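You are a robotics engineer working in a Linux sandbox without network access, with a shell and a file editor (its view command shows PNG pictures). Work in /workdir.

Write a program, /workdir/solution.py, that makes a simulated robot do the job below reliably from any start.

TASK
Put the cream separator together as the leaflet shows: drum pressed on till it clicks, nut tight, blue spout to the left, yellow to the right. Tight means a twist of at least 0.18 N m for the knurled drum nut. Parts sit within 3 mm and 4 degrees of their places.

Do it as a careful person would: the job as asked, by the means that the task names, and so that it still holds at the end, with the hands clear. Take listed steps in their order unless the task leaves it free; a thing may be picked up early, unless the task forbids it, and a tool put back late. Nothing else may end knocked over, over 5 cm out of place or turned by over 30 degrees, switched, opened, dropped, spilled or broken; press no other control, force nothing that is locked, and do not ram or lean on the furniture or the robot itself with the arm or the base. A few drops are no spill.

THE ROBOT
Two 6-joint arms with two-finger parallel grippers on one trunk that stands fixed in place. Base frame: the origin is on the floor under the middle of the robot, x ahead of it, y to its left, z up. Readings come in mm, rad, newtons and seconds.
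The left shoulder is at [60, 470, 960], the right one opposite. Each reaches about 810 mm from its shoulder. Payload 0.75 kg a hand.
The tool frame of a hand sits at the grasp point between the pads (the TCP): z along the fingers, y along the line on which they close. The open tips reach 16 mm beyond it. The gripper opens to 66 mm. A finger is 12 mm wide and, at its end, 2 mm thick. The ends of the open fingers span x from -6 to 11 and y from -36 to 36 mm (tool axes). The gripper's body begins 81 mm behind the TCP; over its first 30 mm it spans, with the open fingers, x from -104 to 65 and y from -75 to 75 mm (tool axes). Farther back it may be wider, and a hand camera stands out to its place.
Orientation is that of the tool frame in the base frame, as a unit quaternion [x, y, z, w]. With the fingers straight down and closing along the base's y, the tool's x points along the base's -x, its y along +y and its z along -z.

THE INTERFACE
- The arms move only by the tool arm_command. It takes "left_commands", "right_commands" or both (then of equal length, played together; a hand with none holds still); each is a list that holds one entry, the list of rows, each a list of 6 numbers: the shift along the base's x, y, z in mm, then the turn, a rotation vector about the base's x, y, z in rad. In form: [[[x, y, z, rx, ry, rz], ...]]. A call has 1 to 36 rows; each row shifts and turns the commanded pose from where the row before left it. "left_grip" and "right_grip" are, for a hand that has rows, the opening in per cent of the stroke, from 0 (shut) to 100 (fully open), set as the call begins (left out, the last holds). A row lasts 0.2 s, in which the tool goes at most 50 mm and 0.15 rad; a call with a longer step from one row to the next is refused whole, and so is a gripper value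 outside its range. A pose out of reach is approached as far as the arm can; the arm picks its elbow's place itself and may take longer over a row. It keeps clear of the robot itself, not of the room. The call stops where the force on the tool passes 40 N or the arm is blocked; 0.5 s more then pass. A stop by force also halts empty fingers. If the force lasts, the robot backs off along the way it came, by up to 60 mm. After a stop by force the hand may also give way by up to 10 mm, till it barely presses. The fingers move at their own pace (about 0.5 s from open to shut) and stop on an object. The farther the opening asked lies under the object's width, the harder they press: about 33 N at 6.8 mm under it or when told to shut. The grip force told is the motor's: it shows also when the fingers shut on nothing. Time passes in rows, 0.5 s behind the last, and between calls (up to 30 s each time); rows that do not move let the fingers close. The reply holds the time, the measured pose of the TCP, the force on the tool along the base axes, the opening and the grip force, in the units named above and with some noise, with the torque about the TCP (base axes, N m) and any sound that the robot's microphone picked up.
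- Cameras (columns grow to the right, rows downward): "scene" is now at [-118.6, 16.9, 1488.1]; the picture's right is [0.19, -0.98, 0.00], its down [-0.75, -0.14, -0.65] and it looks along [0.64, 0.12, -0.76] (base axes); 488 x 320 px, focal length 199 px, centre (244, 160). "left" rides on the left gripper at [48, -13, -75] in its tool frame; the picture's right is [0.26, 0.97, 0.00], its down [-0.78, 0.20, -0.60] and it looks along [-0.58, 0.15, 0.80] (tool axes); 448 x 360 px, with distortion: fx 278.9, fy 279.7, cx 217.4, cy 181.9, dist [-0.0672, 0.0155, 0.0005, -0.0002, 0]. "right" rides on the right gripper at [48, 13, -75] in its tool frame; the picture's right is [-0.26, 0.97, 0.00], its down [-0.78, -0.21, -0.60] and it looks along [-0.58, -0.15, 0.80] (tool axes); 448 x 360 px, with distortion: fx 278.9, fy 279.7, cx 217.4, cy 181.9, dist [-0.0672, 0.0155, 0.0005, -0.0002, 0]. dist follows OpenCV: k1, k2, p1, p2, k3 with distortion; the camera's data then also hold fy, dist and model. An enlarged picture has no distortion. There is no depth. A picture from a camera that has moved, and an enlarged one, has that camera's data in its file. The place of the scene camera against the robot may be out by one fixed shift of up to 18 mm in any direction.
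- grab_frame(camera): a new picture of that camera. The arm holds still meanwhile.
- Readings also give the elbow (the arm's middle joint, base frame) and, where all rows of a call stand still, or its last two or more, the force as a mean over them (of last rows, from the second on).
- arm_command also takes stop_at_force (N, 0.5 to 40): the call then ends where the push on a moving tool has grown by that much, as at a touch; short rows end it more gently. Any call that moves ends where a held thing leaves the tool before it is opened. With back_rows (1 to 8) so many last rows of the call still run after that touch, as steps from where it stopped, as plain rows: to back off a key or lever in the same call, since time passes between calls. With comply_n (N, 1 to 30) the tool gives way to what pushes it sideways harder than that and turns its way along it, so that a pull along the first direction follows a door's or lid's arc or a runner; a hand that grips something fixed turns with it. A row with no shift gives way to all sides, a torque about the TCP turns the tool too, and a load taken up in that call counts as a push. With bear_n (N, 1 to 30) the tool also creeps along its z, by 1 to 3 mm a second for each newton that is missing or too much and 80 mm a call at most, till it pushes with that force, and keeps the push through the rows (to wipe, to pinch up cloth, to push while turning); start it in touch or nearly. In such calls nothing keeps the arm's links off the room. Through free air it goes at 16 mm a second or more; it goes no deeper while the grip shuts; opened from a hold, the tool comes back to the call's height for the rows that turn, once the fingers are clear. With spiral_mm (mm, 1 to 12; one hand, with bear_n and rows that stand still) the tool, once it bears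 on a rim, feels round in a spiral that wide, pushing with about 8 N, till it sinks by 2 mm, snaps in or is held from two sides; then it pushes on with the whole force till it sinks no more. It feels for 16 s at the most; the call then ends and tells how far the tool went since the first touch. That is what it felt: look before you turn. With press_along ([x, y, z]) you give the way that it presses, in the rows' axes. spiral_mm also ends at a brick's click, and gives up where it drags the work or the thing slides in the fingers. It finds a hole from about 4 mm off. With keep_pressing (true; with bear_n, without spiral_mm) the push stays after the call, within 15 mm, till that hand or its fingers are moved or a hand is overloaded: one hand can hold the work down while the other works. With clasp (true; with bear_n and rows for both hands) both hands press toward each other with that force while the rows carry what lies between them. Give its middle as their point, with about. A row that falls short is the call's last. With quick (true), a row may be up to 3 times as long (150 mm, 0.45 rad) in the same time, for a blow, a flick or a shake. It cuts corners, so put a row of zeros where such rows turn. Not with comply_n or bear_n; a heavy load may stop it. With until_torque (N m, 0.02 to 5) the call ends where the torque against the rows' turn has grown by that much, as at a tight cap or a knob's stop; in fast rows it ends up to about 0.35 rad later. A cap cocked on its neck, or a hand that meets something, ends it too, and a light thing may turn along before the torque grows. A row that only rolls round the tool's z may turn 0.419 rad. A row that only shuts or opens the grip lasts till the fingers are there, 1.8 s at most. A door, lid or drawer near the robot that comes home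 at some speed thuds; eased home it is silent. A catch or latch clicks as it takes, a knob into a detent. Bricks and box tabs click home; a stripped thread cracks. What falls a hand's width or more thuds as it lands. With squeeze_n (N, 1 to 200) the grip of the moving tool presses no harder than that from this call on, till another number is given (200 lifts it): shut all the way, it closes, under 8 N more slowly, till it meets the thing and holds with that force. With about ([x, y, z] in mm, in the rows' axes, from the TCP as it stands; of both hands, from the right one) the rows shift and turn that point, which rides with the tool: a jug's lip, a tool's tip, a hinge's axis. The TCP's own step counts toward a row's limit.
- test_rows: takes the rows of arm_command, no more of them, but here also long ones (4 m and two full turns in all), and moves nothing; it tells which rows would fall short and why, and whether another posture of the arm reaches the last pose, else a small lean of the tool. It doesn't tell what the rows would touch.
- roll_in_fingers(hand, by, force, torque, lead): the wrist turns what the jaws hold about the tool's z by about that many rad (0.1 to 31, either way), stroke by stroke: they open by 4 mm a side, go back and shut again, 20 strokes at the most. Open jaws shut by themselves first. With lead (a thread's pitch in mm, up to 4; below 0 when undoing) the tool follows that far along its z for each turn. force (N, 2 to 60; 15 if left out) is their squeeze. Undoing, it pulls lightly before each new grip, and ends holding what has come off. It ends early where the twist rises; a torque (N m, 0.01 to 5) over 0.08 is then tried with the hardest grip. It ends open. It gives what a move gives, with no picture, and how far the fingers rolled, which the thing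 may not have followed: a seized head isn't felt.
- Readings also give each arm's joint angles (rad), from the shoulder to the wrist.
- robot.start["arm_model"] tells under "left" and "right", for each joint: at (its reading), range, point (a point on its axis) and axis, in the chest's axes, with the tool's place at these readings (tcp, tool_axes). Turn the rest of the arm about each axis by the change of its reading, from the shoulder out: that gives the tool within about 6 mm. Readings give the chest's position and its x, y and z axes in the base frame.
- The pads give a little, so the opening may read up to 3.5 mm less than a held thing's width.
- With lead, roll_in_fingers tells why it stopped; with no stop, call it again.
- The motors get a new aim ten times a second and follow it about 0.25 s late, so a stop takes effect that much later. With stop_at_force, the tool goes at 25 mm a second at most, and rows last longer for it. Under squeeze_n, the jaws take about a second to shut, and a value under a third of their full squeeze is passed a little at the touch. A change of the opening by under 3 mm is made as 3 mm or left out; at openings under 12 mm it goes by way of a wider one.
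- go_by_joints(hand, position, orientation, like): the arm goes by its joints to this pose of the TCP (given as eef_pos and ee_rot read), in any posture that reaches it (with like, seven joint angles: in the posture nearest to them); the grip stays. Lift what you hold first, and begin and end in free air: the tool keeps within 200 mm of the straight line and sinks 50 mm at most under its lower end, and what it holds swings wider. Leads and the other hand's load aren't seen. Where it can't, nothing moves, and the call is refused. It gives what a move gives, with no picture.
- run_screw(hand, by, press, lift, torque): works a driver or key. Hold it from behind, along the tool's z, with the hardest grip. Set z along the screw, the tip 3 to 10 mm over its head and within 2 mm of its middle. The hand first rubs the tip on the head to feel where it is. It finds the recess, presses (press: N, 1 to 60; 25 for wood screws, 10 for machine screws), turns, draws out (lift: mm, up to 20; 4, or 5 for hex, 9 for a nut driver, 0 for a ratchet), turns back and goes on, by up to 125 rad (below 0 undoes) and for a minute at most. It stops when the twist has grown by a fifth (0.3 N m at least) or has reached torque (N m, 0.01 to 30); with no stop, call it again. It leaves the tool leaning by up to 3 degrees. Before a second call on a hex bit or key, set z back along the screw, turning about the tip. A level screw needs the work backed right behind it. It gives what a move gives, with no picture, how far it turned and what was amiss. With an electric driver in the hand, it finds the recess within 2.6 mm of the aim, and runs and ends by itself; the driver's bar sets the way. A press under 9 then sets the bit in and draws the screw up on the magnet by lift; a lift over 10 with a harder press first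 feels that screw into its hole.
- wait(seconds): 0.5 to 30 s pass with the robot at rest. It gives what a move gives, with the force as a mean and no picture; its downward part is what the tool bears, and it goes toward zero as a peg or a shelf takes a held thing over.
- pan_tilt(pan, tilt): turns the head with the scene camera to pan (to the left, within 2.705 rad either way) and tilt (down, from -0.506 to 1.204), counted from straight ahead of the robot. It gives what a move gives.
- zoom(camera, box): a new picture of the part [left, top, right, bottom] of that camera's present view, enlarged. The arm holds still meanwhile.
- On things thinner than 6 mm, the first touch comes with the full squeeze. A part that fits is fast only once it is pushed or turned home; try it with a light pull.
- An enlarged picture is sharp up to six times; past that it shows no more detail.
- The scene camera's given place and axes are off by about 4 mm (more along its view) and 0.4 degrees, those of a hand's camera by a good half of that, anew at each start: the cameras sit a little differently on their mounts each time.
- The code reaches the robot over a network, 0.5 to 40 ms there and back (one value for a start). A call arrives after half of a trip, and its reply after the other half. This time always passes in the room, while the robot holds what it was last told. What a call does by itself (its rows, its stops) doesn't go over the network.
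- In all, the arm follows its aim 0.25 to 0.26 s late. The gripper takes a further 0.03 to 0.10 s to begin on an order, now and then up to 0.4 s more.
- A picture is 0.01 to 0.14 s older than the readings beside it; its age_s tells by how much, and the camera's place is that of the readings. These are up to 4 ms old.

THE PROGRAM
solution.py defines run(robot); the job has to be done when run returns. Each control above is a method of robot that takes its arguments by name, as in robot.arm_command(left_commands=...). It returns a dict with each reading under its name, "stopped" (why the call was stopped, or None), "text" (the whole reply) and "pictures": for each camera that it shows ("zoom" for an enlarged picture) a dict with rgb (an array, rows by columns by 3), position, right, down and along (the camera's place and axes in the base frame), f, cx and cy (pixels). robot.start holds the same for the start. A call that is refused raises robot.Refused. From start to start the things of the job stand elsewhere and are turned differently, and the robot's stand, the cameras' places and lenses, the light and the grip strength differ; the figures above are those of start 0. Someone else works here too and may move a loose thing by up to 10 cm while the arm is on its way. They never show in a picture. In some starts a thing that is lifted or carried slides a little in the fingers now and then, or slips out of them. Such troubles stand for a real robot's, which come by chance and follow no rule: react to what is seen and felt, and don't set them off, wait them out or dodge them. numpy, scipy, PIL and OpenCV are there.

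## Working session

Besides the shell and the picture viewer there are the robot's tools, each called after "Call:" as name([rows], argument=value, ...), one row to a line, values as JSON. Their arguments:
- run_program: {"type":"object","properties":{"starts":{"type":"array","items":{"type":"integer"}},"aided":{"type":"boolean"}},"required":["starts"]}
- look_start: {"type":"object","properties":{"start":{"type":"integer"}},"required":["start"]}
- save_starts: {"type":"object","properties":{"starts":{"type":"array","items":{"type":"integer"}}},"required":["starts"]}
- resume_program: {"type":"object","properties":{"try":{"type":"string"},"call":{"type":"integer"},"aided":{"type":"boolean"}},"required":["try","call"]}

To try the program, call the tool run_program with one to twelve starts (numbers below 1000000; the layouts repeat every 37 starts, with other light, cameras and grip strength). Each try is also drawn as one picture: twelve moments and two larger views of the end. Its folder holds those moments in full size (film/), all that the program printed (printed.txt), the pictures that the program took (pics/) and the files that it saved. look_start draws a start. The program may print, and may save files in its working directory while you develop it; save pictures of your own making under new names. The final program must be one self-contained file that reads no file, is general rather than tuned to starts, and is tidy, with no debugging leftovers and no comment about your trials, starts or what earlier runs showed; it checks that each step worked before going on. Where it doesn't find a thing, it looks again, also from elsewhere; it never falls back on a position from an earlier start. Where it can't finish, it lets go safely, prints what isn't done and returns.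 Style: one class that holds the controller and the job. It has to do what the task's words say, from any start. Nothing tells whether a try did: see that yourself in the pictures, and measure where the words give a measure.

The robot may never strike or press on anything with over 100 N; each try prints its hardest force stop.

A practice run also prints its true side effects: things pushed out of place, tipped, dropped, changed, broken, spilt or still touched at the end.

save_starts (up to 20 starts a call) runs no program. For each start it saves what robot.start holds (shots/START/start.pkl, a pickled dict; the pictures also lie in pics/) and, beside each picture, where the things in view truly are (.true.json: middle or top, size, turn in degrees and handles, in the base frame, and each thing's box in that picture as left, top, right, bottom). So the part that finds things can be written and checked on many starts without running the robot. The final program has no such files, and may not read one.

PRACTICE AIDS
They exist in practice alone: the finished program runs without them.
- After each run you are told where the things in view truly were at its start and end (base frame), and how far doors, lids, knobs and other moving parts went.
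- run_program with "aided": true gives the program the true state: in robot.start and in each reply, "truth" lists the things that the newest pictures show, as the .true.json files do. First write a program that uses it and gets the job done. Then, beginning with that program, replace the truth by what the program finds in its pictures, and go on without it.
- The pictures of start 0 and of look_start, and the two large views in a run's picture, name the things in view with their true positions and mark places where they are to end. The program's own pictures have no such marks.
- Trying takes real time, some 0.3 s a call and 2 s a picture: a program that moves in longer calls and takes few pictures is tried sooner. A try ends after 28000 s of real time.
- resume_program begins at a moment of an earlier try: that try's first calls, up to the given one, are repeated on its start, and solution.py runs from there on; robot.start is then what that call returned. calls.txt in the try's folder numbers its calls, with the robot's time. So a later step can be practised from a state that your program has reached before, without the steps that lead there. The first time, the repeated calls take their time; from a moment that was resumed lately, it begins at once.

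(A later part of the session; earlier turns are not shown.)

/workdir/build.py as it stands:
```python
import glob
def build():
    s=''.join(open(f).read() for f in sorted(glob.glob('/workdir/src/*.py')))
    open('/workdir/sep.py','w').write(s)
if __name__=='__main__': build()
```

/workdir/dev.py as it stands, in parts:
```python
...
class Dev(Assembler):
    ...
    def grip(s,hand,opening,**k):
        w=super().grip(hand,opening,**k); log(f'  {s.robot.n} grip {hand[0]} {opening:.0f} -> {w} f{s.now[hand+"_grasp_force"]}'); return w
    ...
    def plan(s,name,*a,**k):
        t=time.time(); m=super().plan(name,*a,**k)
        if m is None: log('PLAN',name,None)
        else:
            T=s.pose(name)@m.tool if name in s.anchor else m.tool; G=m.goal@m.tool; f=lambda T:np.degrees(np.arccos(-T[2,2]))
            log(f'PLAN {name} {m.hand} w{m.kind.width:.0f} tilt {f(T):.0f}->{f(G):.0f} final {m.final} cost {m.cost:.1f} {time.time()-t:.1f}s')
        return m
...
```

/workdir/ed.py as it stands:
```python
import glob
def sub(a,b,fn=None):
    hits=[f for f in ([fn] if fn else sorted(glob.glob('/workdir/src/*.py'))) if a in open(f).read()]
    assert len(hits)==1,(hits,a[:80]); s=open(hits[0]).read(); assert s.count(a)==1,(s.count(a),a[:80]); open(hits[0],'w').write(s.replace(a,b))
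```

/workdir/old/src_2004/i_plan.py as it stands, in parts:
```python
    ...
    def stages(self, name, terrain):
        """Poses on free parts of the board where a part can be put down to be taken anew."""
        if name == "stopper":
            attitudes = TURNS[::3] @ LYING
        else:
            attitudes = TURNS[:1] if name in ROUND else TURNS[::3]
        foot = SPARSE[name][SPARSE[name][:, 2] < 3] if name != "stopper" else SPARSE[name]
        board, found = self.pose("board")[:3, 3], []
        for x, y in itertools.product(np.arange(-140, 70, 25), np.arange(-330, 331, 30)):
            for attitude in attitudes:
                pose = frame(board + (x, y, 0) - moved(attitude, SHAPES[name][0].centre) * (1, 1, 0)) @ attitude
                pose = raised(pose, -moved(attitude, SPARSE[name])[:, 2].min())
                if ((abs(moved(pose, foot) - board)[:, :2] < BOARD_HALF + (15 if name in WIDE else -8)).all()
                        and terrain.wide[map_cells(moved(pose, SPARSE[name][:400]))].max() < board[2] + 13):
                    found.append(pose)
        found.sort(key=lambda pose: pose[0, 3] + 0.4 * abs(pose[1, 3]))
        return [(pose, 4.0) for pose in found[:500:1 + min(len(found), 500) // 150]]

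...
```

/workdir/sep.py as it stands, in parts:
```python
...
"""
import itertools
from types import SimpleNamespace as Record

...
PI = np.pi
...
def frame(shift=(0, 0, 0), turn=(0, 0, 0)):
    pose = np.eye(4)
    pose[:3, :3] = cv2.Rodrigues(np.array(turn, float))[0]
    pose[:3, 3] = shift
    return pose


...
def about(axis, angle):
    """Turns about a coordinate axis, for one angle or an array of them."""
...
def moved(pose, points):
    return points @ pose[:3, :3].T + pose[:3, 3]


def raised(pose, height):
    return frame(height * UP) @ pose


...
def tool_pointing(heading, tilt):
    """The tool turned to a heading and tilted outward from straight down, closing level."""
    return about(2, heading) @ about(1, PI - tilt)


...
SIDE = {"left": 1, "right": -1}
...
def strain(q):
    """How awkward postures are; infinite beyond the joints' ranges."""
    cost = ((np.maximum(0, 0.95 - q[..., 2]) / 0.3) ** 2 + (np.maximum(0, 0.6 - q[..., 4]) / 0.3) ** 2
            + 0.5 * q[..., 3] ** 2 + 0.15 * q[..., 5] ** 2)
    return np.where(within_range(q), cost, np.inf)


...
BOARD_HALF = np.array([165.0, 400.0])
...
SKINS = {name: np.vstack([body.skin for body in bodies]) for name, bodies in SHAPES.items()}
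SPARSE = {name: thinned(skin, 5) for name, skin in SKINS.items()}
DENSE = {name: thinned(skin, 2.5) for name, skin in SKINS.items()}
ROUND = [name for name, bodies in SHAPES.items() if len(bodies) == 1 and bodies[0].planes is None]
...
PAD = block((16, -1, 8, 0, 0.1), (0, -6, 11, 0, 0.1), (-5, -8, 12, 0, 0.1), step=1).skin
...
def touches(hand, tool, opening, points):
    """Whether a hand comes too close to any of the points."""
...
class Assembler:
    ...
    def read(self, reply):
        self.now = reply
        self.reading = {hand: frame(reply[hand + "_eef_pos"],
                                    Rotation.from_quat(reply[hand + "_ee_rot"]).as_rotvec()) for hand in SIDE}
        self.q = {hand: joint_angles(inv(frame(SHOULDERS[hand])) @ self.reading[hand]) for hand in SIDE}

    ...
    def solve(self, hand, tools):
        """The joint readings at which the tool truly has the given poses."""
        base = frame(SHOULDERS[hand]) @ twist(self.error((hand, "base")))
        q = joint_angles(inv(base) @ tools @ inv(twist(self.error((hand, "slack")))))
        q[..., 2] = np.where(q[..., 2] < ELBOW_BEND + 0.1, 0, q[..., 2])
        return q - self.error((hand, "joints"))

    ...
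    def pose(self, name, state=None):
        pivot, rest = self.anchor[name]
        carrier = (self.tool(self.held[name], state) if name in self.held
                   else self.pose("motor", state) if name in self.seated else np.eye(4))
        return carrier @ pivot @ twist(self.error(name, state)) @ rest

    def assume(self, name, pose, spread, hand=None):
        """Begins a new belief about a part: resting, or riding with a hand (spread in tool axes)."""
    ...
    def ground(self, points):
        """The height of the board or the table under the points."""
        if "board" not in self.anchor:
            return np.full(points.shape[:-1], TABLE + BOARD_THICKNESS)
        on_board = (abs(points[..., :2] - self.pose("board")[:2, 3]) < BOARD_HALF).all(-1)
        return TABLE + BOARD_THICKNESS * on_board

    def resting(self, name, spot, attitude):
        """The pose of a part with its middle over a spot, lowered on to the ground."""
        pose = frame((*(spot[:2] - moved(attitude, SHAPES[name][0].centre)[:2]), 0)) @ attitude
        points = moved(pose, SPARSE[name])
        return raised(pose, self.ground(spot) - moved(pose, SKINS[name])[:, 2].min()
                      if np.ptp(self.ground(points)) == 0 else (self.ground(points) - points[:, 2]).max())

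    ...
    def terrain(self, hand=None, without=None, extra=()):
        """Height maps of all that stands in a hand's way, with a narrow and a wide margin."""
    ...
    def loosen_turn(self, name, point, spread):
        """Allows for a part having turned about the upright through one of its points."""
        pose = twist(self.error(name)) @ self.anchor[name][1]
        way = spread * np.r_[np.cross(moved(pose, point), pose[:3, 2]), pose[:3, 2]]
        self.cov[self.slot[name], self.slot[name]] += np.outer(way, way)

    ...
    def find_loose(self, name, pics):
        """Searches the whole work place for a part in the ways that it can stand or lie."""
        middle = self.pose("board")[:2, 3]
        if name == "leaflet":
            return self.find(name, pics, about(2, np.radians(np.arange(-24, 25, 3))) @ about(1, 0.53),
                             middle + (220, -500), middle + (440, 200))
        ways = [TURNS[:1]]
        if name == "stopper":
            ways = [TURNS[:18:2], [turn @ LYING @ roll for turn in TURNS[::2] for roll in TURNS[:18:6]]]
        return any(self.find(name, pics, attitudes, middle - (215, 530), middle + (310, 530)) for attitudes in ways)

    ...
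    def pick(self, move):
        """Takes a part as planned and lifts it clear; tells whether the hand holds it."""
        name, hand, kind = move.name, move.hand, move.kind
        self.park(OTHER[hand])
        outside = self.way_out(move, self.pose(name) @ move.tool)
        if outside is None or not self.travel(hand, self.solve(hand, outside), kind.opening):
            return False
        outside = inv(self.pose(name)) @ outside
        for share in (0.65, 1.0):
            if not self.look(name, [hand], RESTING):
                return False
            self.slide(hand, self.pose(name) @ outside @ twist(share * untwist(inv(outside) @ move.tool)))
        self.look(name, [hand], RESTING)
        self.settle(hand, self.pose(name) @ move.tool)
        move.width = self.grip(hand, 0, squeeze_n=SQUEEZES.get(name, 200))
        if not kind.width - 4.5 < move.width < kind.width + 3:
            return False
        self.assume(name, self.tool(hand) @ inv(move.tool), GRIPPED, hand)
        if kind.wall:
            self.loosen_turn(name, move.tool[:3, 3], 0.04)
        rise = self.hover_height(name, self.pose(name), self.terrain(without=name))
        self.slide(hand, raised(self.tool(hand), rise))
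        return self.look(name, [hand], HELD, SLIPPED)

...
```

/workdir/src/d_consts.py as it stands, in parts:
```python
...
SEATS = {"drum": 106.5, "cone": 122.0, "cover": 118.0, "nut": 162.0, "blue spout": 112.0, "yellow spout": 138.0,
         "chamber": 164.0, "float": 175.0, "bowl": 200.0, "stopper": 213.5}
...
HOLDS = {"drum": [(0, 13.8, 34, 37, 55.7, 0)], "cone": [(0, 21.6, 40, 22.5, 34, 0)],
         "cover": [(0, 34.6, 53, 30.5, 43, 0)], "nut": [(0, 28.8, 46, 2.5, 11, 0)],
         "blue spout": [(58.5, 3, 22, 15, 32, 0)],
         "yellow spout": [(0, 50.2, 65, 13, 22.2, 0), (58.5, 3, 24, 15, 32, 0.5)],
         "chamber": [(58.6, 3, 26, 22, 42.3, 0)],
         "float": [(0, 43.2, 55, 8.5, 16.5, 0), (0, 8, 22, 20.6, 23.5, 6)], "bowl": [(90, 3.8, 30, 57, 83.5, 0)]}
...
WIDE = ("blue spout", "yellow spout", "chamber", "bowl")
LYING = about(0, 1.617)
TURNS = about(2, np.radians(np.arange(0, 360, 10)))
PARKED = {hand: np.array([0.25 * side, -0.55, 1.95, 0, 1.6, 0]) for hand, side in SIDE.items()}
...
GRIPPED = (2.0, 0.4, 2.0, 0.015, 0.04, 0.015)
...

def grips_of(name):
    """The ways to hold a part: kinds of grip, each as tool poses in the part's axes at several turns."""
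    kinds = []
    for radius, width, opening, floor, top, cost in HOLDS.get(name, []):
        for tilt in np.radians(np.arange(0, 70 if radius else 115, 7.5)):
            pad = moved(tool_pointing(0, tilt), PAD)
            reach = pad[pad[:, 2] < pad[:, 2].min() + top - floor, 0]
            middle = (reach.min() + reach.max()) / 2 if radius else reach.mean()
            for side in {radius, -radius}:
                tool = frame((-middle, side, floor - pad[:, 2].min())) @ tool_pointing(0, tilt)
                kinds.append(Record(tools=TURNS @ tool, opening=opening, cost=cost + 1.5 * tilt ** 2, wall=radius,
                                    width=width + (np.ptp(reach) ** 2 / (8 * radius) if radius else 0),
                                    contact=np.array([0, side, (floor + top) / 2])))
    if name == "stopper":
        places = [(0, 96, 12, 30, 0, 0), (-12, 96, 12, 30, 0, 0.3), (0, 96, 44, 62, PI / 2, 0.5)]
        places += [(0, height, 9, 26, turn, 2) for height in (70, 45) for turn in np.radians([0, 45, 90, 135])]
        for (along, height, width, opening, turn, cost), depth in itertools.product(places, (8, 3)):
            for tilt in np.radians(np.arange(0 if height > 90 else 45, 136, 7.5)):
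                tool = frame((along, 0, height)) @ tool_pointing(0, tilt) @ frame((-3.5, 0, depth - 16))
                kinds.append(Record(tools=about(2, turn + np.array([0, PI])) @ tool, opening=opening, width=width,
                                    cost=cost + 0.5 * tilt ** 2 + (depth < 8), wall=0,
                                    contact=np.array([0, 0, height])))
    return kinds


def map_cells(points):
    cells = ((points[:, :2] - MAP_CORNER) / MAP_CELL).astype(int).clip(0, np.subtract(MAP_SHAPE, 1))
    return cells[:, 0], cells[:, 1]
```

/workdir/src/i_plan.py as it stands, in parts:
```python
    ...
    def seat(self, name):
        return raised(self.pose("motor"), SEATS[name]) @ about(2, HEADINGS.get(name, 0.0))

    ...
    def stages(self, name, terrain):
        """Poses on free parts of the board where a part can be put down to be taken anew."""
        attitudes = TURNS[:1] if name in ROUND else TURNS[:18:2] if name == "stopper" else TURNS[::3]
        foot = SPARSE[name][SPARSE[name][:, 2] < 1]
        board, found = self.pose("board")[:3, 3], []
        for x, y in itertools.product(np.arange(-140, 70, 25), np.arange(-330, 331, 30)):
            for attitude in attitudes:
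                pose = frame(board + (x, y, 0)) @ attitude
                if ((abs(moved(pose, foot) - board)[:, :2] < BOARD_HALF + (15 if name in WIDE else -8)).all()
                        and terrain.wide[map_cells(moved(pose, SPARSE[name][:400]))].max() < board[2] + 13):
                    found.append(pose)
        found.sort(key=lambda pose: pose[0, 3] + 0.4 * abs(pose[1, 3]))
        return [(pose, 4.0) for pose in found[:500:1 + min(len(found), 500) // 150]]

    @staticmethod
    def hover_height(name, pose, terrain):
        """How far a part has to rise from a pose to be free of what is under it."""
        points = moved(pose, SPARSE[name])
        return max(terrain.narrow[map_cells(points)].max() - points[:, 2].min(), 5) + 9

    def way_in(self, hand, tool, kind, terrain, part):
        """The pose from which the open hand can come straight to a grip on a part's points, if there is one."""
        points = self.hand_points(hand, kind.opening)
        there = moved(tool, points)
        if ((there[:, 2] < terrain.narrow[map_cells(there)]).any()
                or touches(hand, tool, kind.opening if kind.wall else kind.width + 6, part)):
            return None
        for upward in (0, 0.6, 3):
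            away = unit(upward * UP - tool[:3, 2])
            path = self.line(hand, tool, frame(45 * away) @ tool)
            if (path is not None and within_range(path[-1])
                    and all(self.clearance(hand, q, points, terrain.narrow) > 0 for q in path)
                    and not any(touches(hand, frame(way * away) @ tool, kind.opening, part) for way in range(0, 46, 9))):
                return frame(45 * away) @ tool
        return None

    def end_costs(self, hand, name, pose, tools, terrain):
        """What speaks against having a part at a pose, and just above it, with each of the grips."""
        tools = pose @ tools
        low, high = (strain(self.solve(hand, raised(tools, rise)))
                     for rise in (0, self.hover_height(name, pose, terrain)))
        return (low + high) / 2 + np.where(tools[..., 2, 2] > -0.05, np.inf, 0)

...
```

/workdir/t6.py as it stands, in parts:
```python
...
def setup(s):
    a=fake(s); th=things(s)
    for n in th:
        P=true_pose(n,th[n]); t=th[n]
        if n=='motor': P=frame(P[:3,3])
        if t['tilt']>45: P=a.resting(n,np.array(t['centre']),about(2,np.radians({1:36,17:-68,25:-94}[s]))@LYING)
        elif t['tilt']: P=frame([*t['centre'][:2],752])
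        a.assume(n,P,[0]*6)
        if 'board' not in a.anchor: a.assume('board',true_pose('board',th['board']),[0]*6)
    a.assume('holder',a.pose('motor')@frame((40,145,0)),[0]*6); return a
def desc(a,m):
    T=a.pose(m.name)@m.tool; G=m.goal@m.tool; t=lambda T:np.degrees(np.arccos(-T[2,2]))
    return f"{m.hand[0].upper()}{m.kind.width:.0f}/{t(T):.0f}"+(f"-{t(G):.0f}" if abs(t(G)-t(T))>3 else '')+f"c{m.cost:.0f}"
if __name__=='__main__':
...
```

View /workdir/v/a.png

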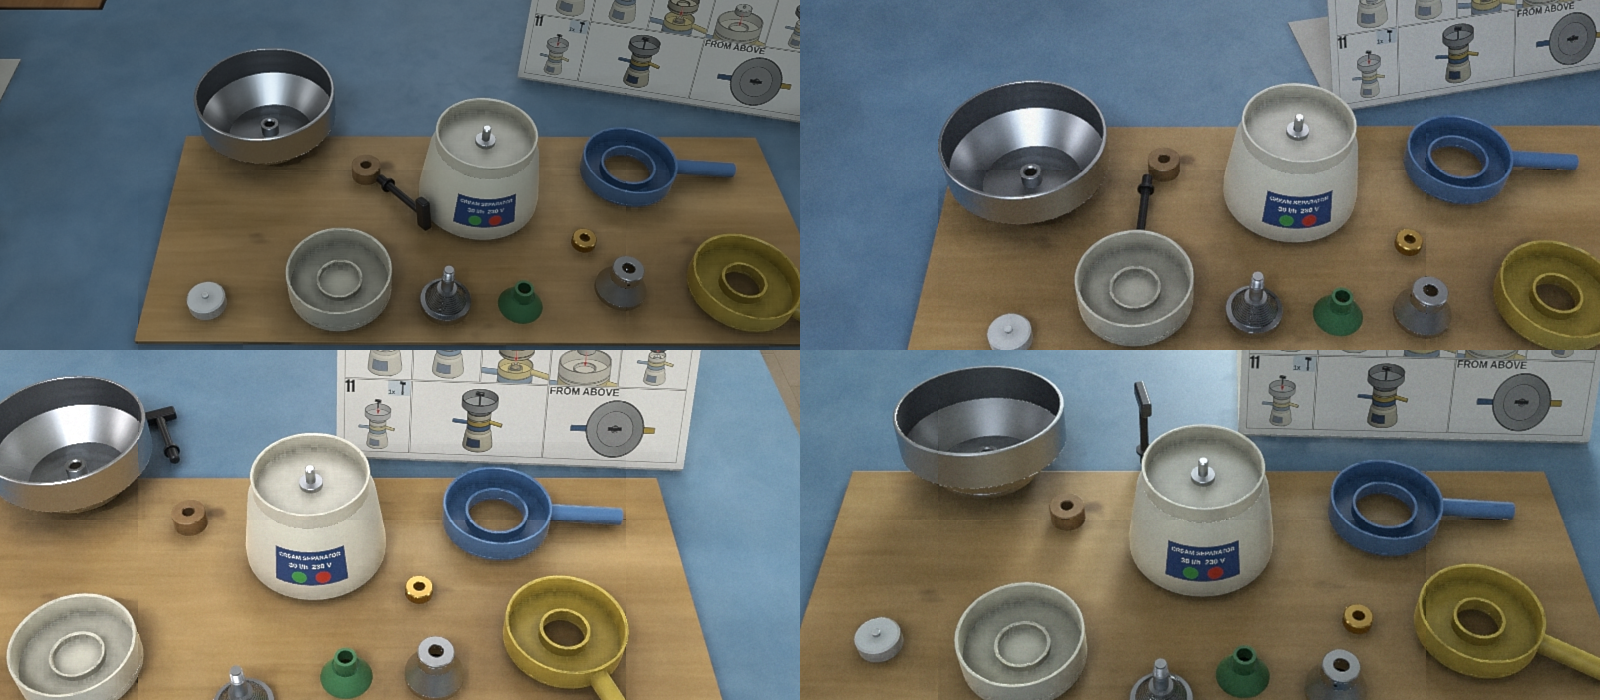

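```bash
cd /workdir; python - <<'EOF'
from ed import sub
s=open('src/d_consts.py').read()
i=s.index('def grips_of'); j=s.index('def map_cells')
new='''def round_grips(name):
    for radius, width, opening, floor, top, cost in HOLDS[name]:
        for tilt in np.radians(np.arange(0, 70 if radius else 115, 7.5)):
            pad = moved(tool_pointing(0, tilt), PAD)
            reach = pad[pad[:, 2] < pad[:, 2].min() + top - floor, 0]
            middle = (reach.min() + reach.max()) / 2 if radius else reach.mean()
            for side in {radius, -radius}:
                tool = frame((-middle, side, floor - pad[:, 2].min())) @ tool_pointing(0, tilt)
                yield Record(tools=TURNS @ tool, width=width, opening=opening, wall=radius, slew=0.0,
                             cost=cost + 1.5 * tilt ** 2)


def stopper_grips():
    """Across the handle, along it, or by the stem. From a slewed hand the stopper turns into the grip."""
    places = [(96, 11, 38, 0, slew, 2.5 * abs(slew) / 15) for slew in range(-45, 46, 15)]
    places += [(96, 43, 63, 90 + turn, 0, 0.5 + abs(turn) / 6) for turn in (0, -14, 14, -25, 25)]
    places += [(height, 9, 26, turn, 0, 3) for height in (70, 52, 34) for turn in range(0, 180, 15)]
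    for (height, width, opening, turn, slew, cost), depth in itertools.product(places, (8, 3.5)):
        for tilt in np.radians(np.arange(0, 100, 7.5) if height > 90 else np.arange(45, 136, 7.5)):
            tool = frame((0, 0, height)) @ tool_pointing(0, tilt) @ frame((-3.5, 0, depth - 16))
            yield Record(tools=about(2, np.radians([turn, turn + 180])) @ tool, width=width, opening=opening, wall=0,
                         slew=np.radians(slew), cost=cost + 0.5 * tilt ** 2 + (depth < 8))


@functools.lru_cache(maxsize=None)
def grips_of(name):
    """The ways to hold a part: kinds of grip, each as tool poses in the part's axes at several turns."""
    return [kind for kind in (stopper_grips() if name == "stopper" else round_grips(name))
            if kind.wall or not touches("left", kind.tools[0], kind.width + 6, DENSE[name])]


'''
open('src/d_consts.py','w').write(s[:i]+new+s[j:])
sub('import itertools\n','import functools\nimport itertools\n')
sub('''LYING = about(0, 1.617)
''','''LYING = [about(0, 1.63), about(0, 1.41) @ about(2, PI / 2)]      # the stopper, its handle flat or on end
''')
sub('''        if ((there[:, 2] < terrain.narrow[map_cells(there)]).any()
                or touches(hand, tool, kind.opening if kind.wall else kind.width + 6, part)):
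            return None
''','''        if (there[:, 2] < terrain.narrow[map_cells(there)]).any() or touches(hand, tool, kind.opening, part):
            return None
''')
sub('for way in range(0, 46, 9))):','for way in range(9, 46, 9))):')
sub('''        attitudes = TURNS[:1] if name in ROUND else TURNS[:18:2] if name == "stopper" else TURNS[::3]
        foot = SPARSE[name][SPARSE[name][:, 2] < 1]
''','''        attitudes = TURNS[:1] if name in ROUND else TURNS[::3]
        if name == "stopper":
            attitudes = [*TURNS[:18:2], *(attitudes @ LYING[0])]
''')
sub('''                pose = frame(board + (x, y, 0)) @ attitude
                if ((abs(moved(pose, foot) - board)[:, :2] < BOARD_HALF + (15 if name in WIDE else -8)).all()
                        and terrain.wide[map_cells(moved(pose, SPARSE[name][:400]))].max() < board[2] + 13):
                    found.append(pose)
        found.sort(key=lambda pose: pose[0, 3] + 0.4 * abs(pose[1, 3]))
        return [(pose, 4.0) for pose in found[:500:1 + min(len(found), 500) // 150]]
''','''                shift = board + (x, y, -moved(attitude, DENSE[name])[:, 2].min())
                points = moved(attitude, SPARSE[name][:400]) + shift
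                foot = points[points[:, 2] < board[2] + 3]
                if ((abs(foot - board)[:, :2] < BOARD_HALF + (15 if name in WIDE else -8)).all()
                        and terrain.wide[map_cells(points)].max() < board[2] + 13):
                    found.append(frame(shift) @ attitude)
        found.sort(key=lambda pose: pose[0, 3] + 0.4 * abs(pose[1, 3]))
        return [(found[i], 4.0) for i in self.random.permutation(min(len(found), 800))[:150]]
''')
sub('''            ways = [TURNS[:18:2], [turn @ LYING @ roll for turn in TURNS[::2] for roll in TURNS[:18:6]]]''','''            ways = [TURNS[:18:2], [turn @ lying for turn in TURNS[::2] for lying in LYING]]''')
s=open('src/i_plan.py').read()
i=s.index('    def end_costs')
s=s[:i]+'''    def terminal(self, name, pose, cost, terrain, slewing=False):
        """A pose of a part at one end of a move, with what speaks against each hand, kind of grip and turn there."""
        kinds = grips_of(name)
        tools = pose @ np.array([kind.tools for kind in kinds])
        if slewing:
            tools = pose @ about(2, np.array([[kind.slew] for kind in kinds])) @ inv(pose) @ tools
        rises = (0, self.hover_height(name, pose, terrain))
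        costs = np.array([sum(strain(self.solve(hand, raised(tools, rise))) for rise in rises) for hand in SIDE])
        costs += np.array([[np.inf if kind.slew and pose[2, 2] < 0.9 else kind.cost] for kind in kinds])
        return Record(pose=pose, tools=tools, terrain=terrain, tried=set(),
                      costs=np.where(tools[..., 2, 2] > -0.05, np.inf, costs / 2 + cost))

    def plan(self, name, limit, before=(), after=()):
        """A part's next move: straight to the separator if that costs under a limit, else the cheapest way.

        Points that are to be kept clear of may be given for the time before it is taken, and after.
        """
        def pooled(ends):
            costs = np.min([end.costs for end in ends], 0)
            return costs.min(-1, keepdims=True) if name in ROUND else costs

        def leg(origin, ends):
            """The cheapest way from one end to any of some others: at both, the end and (hand, kind, turn)."""
            total = pooled([origin]) + pooled(ends)
            hand, kind, turn = np.unravel_index(total.argmin(), total.shape)
            turns = slice(None) if name in ROUND else turn
            return [(end, (hand, kind, end.costs[hand, kind].argmin() if name in ROUND else turn))
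                    for end in (origin, min(ends, key=lambda end: end.costs[hand, kind, turns].min()))]

        def clear(end, grip):
            if grip not in end.tried:
                end.tried.add(grip)
                if self.way_in(hands[grip[0]], end.tools[grip[1:]], kinds[grip[1]], end.terrain,
                               moved(end.pose, DENSE[name])) is None:
                    end.costs[grip] = np.inf
            return end.costs[grip] < np.inf

        hands, kinds, later = list(SIDE), grips_of(name), self.terrain(without=name, extra=after)
        start = self.terminal(name, self.pose(name), 0, self.terrain(without=name, extra=before), True)
        goals, stages = [self.terminal(name, *goal, later) for goal in self.goals(name)], None
        for _ in range(4000):
            here, onward = pooled([start]), pooled(goals)
            cost, via = (here + onward).min() if limit else np.inf, None
            if cost > limit and stages is None:
                stages = [self.terminal(name, *stage, later) for stage in self.stages(name, later)]
            for stage in stages or []:
                there = pooled([stage])
                total = (here + there).min() + (there + onward).min()
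                if total < cost:
                    cost, via = total, stage
            if cost == np.inf:
                return None
            steps = leg(start, goals) if via is None else leg(start, [via]) + leg(via, goals)
            if all(clear(*step) for step in steps):
                (_, (hand, kind, turn)), (end, (_, _, end_turn)) = steps[:2]
                hold = kinds[kind].tools[turn]
                return Record(name=name, hand=hands[hand], kind=kinds[kind], start=start.pose, hold=hold,
                              tool=inv(start.pose) @ start.tools[kind, turn], final=via is None, cost=cost,
                              goal=end.tools[kind, end_turn] @ inv(hold))
        return None

'''
open('src/i_plan.py','w').write(s)
sub('self.assume(name, self.tool(hand) @ inv(move.tool), GRIPPED, hand)','self.assume(name, self.tool(hand) @ inv(move.hold), GRIPPED, hand)')
sub('self.loosen_turn(name, move.tool[:3, 3], 0.04)','self.loosen_turn(name, move.hold[:3, 3], 0.04)')
s=open('t6.py').read()
s=s.replace("P=a.resting(n,np.array(t['centre']),about(2,np.radians({1:36,17:-68,25:-94}[s]))@LYING)","A=about(2,np.radians({1:-54,17:112,25:-94}[s]))@LYING[s==1]; P=frame(t['centre']-moved(A,np.array([0,0,52.])))@A; P=raised(P,a.ground(P[:3,3])-moved(P,SKINS[n])[:,2].min())")
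s=s.replace("G=m.goal@m.tool","G=m.goal@m.hold").replace("""+f"c{m.cost:.0f}\"""","""+f"c{m.cost:.0f}"+('s%.0f'%np.degrees(m.kind.slew) if m.kind.slew else '')+('LY' if m.goal[2,2]<.9 else '')+('@%.0f'%m.hold[2,3] if m.kind.width==9 else '')""")
open('t6.py','w').write(s)
s=open('dev.py').read().replace("G=m.goal@m.tool","G=m.goal@m.hold"); open('dev.py','w').write(s)
EOF
cat > t6b.py <<'EOF'
from t6 import *
for s in map(int,sys.argv[1:]):
    a=setup(s); t0=time.time(); out=f'{s}: '
    for n in SEATS:
        if n in('blue spout',):
            c=[moved(a.seat(k),SKINS[k]) for k in list(SEATS)[4:9]]; m=a.plan('stopper',11,c,c); out+=' ['+('NONE' if m is None else desc(a,m)+('' if m.final else '>'))
            if m is None or not m.final:
                m=a.plan('stopper',0,(),c); out+=' | '+('NONE' if m is None else desc(a,m)+str((m.goal-a.pose('motor'))[:2,3].round()))
                if m: a.assume('stopper',m.goal,[0]*6)
            out+=']'
        out+=' '+n[:3]+':'
        for k in range(3):
            m=a.plan(n,11 if k==0 else 99)
            if m is None: out+='NONE'; break
            out+=desc(a,m)+('' if m.final else '>')
            if m.final: break
            a.assume(n,m.goal,[0]*6)
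        a.assume(n,a.seat(n),[0]*6)
    print(out,'%.0fs'%(time.time()-t0),flush=True)
EOF
export OMP_NUM_THREADS=1; python build.py; python -c "
from t6 import *
print({n:len(grips_of(n)) for n in SEATS})
for s in (1,17,25): a=setup(s); print(a.pose('stopper')[:3,2:].T.round(2))"
(timeout 550 python t6b.py $(seq 0 2 36) > v/p0.txt 2>&1 &  timeout 550 python t6b.py $(seq 1 2 36) > v/p1.txt 2>&1; wait); sort -n v/p0.txt v/p1.txt | sed 's/dru:.*nut:[^ ]*//'
```

```text
{'drum': 11, 'cone': 12, 'cover': 15, 'nut': 16, 'blue spout': 20, 'yellow spout': 26, 'chamber': 20, 'float': 21, 'bowl': 20, 'stopper': 933}
[[ -0.8   -0.58   0.16]
 [543.53   2.17 765.2 ]]
[[  0.93   0.37  -0.06]
 [655.87 253.55 761.51]]
[[ -1.     0.07  -0.06]
 [534.78  39.38 769.51]]
0:   [L43/60c7] blu:R3/0c9>L3/30c1 yel:R3/45c3 cha:L3/38c2 flo:L43/38c2 bow:L4/38c1 sto:L43/60c7 2s
1:   [NONE | L9/32-68c16@42[-90. 270.]] blu:R3/0c1 yel:R50/8c0 cha:R3/8c0 flo:R8/45c8 bow:L4/15c8>R4/8c0 sto:R11/45c1 3s
2:   [NONE | R43/38c16[-190. -180.]] blu:R3/0c9>R3/23c0 yel:R50/30c2 cha:R3/38c1 flo:L43/38c2 bow:L4/38c1 sto:R11/60c3 3s
3:   [L11/52c12> | L11/52c12[-115.  -90.]] blu:R3/8c1 yel:R3/0c1 cha:R3/30c0 flo:L43/45c3 bow:L4/45c3 sto:R11/52c2 3s
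4:   [L43/60c5] blu:R3/0c9>R3/23c0 yel:R50/30c2 cha:R3/38c1 flo:L43/38c2 bow:L4/38c2 sto:L43/60c5 1s
5:   [NONE | L43/60c20[-115.  300.]] blu:R3/30c3 yel:R3/15c2 cha:R3/23c0 flo:L43/0c8>R43/23c0 bow:L4/0c8>R4/23c0 sto:R43/60c3 3s
6:   [L11/52c13> | L11/52c13[-90.  90.]] blu:R3/0c9>R3/23c0 yel:R50/30c2 cha:R3/38c1 flo:L43/0c8>R43/30c0 bow:L4/8c9>R4/38c1 sto:R43/52c3 4s
7:   [NONE | L11/45c12[-90. 120.]] blu:R3/30c3 yel:R50/23c1 cha:R3/23c0 flo:L43/0c8>R43/23c0 bow:L4/0c8>R4/30c0 sto:R11/60c3 3s
8:   [NONE | L11/23c11[-90. 150.]] blu:R3/0c9>R3/23c0 yel:R3/23c2 cha:R3/38c1 flo:L43/38c2 bow:L4/38c2 sto:R11/60c2 4s
9:   [L11/68c5] blu:R3/23c2 yel:R3/23c2 cha:R3/38c1 flo:L43/38c2 bow:L4/38c2 sto:L11/68c5 1s
10:   [R43/45c16> | R11/23c11[-165. -150.]] blu:R3/0c9>R3/23c0 yel:R50/30c2 cha:R3/30c1 flo:L43/38c2 bow:L4/38c2 sto:R11/60c3 4s
11:   [L43/52c7] blu:R3/0c9>R3/23c0 yel:R50/30c1 cha:R3/38c1 flo:L43/38c2 bow:L4/38c2 sto:L43/52c7 1s
12:   [L11/45c17s30> | L43/23c12[-190.   90.]] blu:R3/0c9>R3/23c0 yel:R50/30c2 cha:R3/38c1 flo:L43/38c2 bow:L4/38c2 sto:R11/60c3 4s
13:   [NONE | L43/23c12[-190.  -30.]] blu:R3/0c9>R3/23c0 yel:R50/30c2 cha:R3/38c1 flo:L43/38c2 bow:L4/38c1 sto:R11/60c3 4s
14:   [NONE | L43/52c17[-190.  -90.]] blu:R3/0c9>R3/23c0 yel:R50/30c2 cha:R3/38c1 flo:L43/38c2 bow:L4/38c1 sto:R11/60c3 3s
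15:   [NONE | L11/45c14[-140.   60.]] blu:R3/0c9>R3/23c0 yel:R50/30c2 cha:R3/30c0 flo:L43/38c2 bow:L4/38c1 sto:R11/60c3 3s
16:   [NONE | R11/60c21s-30[ -90. -180.]] blu:R3/8c9>L3/23c0 yel:R50/0c9>L50/30c1 cha:L3/23c1 flo:L43/30c1 bow:L4/30c1 sto:L11/68c4 4s
17:   [NONE | NONE] blu:R3/0c8>L3/8c0 yel:L3/45c2 cha:L3/15c0 flo:L43/23c1 bow:L4/23c0 sto:L9/42c33LY@46>L43/18-75c17 9s
18:   [L11/68c4] blu:R3/0c9>R3/23c0 yel:R50/30c2 cha:R3/38c1 flo:L43/38c2 bow:L4/38c1 sto:L11/68c4 1s
19:   [L11/68c10s-30] blu:R3/8c8>L3/23c0 yel:R50/0c9>L50/30c0 cha:L3/23c1 flo:L43/30c1 bow:L4/30c1 sto:L11/68c8s-15 2s
20:   [L11/30c16> | L11/38c15[-140.   60.]] blu:R3/15c10>R3/45c2 yel:R3/45c4 cha:L3/0c10>R3/45c2 flo:L43/0c10>R43/45c2 bow:L4/30c11>R4/45c3 sto:R43/68c6 6s
21:   [L43/30c13> | L43/38c12[-190.   60.]] blu:R3/0c9>R3/23c0 yel:R50/30c2 cha:R3/38c1 flo:L43/38c2 bow:L4/38c2 sto:R11/60c3 3s
22:   [NONE | NONE] blu:R3/0c9>L3/23c0 yel:R50/38c3 cha:L3/23c1 flo:L43/30c2 bow:L4/30c1 sto:NONE 4s
23:   [L43/60c6] blu:R3/0c9>R3/23c0 yel:R3/23c2 cha:R3/38c1 flo:L43/38c2 bow:L4/38c1 sto:L43/60c5 1s
24:   [L11/52c5s15] blu:R3/0c9>L3/23c0 yel:R3/30c3 cha:L3/23c1 flo:L43/30c2 bow:L4/30c1 sto:L11/60c5s15 1s
25:   [L9/18-75c18@59> | NONE] blu:R3/0c1 yel:R50/8c0 cha:R3/8c0 flo:R43/38c1 bow:L4/0c8>R4/23c0 sto:L43/18-75c13>R43/38c1 5s
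26:   [L43/38c12> | L43/38c12[-165. -120.]] blu:R3/0c9>R3/23c0 yel:R3/23c2 cha:R3/38c1 flo:L43/38c2 bow:L4/38c2 sto:R43/60c3 3s
27:   [L11/60c16s15> | L11/53c15s15[-90. 150.]] blu:R3/0c9>R3/23c0 yel:R50/30c2 cha:L3/38c2 flo:L43/38c2 bow:L4/38c2 sto:R11/60c2 3s
28:   [L43/45c17> | L43/30c13[-165.  270.]] blu:R3/0c9>R3/23c0 yel:R50/30c2 cha:R3/30c0 flo:L43/0c8>R43/30c0 bow:L4/0c9>R4/30c1 sto:R43/68c4 3s
29:   [L43/30c10> | L43/30c10[-165.   60.]] blu:R3/0c1 yel:R3/0c1 cha:R3/15c0 flo:L43/38c2 bow:L4/38c2 sto:R11/38c1 2s
30:   [L43/52c15> | R11/52c15s15[-65. 240.]] blu:R3/0c1 yel:R50/8c0 cha:R3/8c0 flo:L43/0c8>R43/15c0 bow:L4/8c8>R4/8c0 sto:R11/45c1 3s
31:   [NONE | R11/38c12[-190.   90.]] blu:R3/0c9>R3/23c0 yel:R50/30c1 cha:R3/38c1 flo:L43/38c2 bow:L4/38c1 sto:R11/60c3 3s
32:   [L43/52c3] blu:R3/0c9>L3/23c0 yel:R50/38c2 cha:L3/23c1 flo:L43/30c2 bow:L4/30c1 sto:L43/60c3 1s
33:   [L43/52c14> | L43/52c14[-90. 180.]] blu:R3/0c9>R3/23c0 yel:R50/30c2 cha:R3/38c1 flo:L43/0c8>R43/30c0 bow:L4/38c10>R4/30c1 sto:R43/52c2 3s
34:   [NONE | NONE] blu:R3/8c1 yel:R3/0c1 cha:R3/30c0 flo:L43/45c3 bow:L4/45c2 sto:NONE 4s
35:   [NONE | R11/53c15s-15[-190.    0.]] blu:R3/8c1 yel:R3/8c1 cha:R3/23c0 flo:L43/45c3 bow:L4/45c3 sto:R11/52c2 3s
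36:   [L11/38c11> | L11/38c11[-165. -120.]] blu:R3/0c9>R3/23c0 yel:R50/30c2 cha:R3/38c1 flo:L43/38c2 bow:L4/38c2 sto:R11/60c3 3s
```

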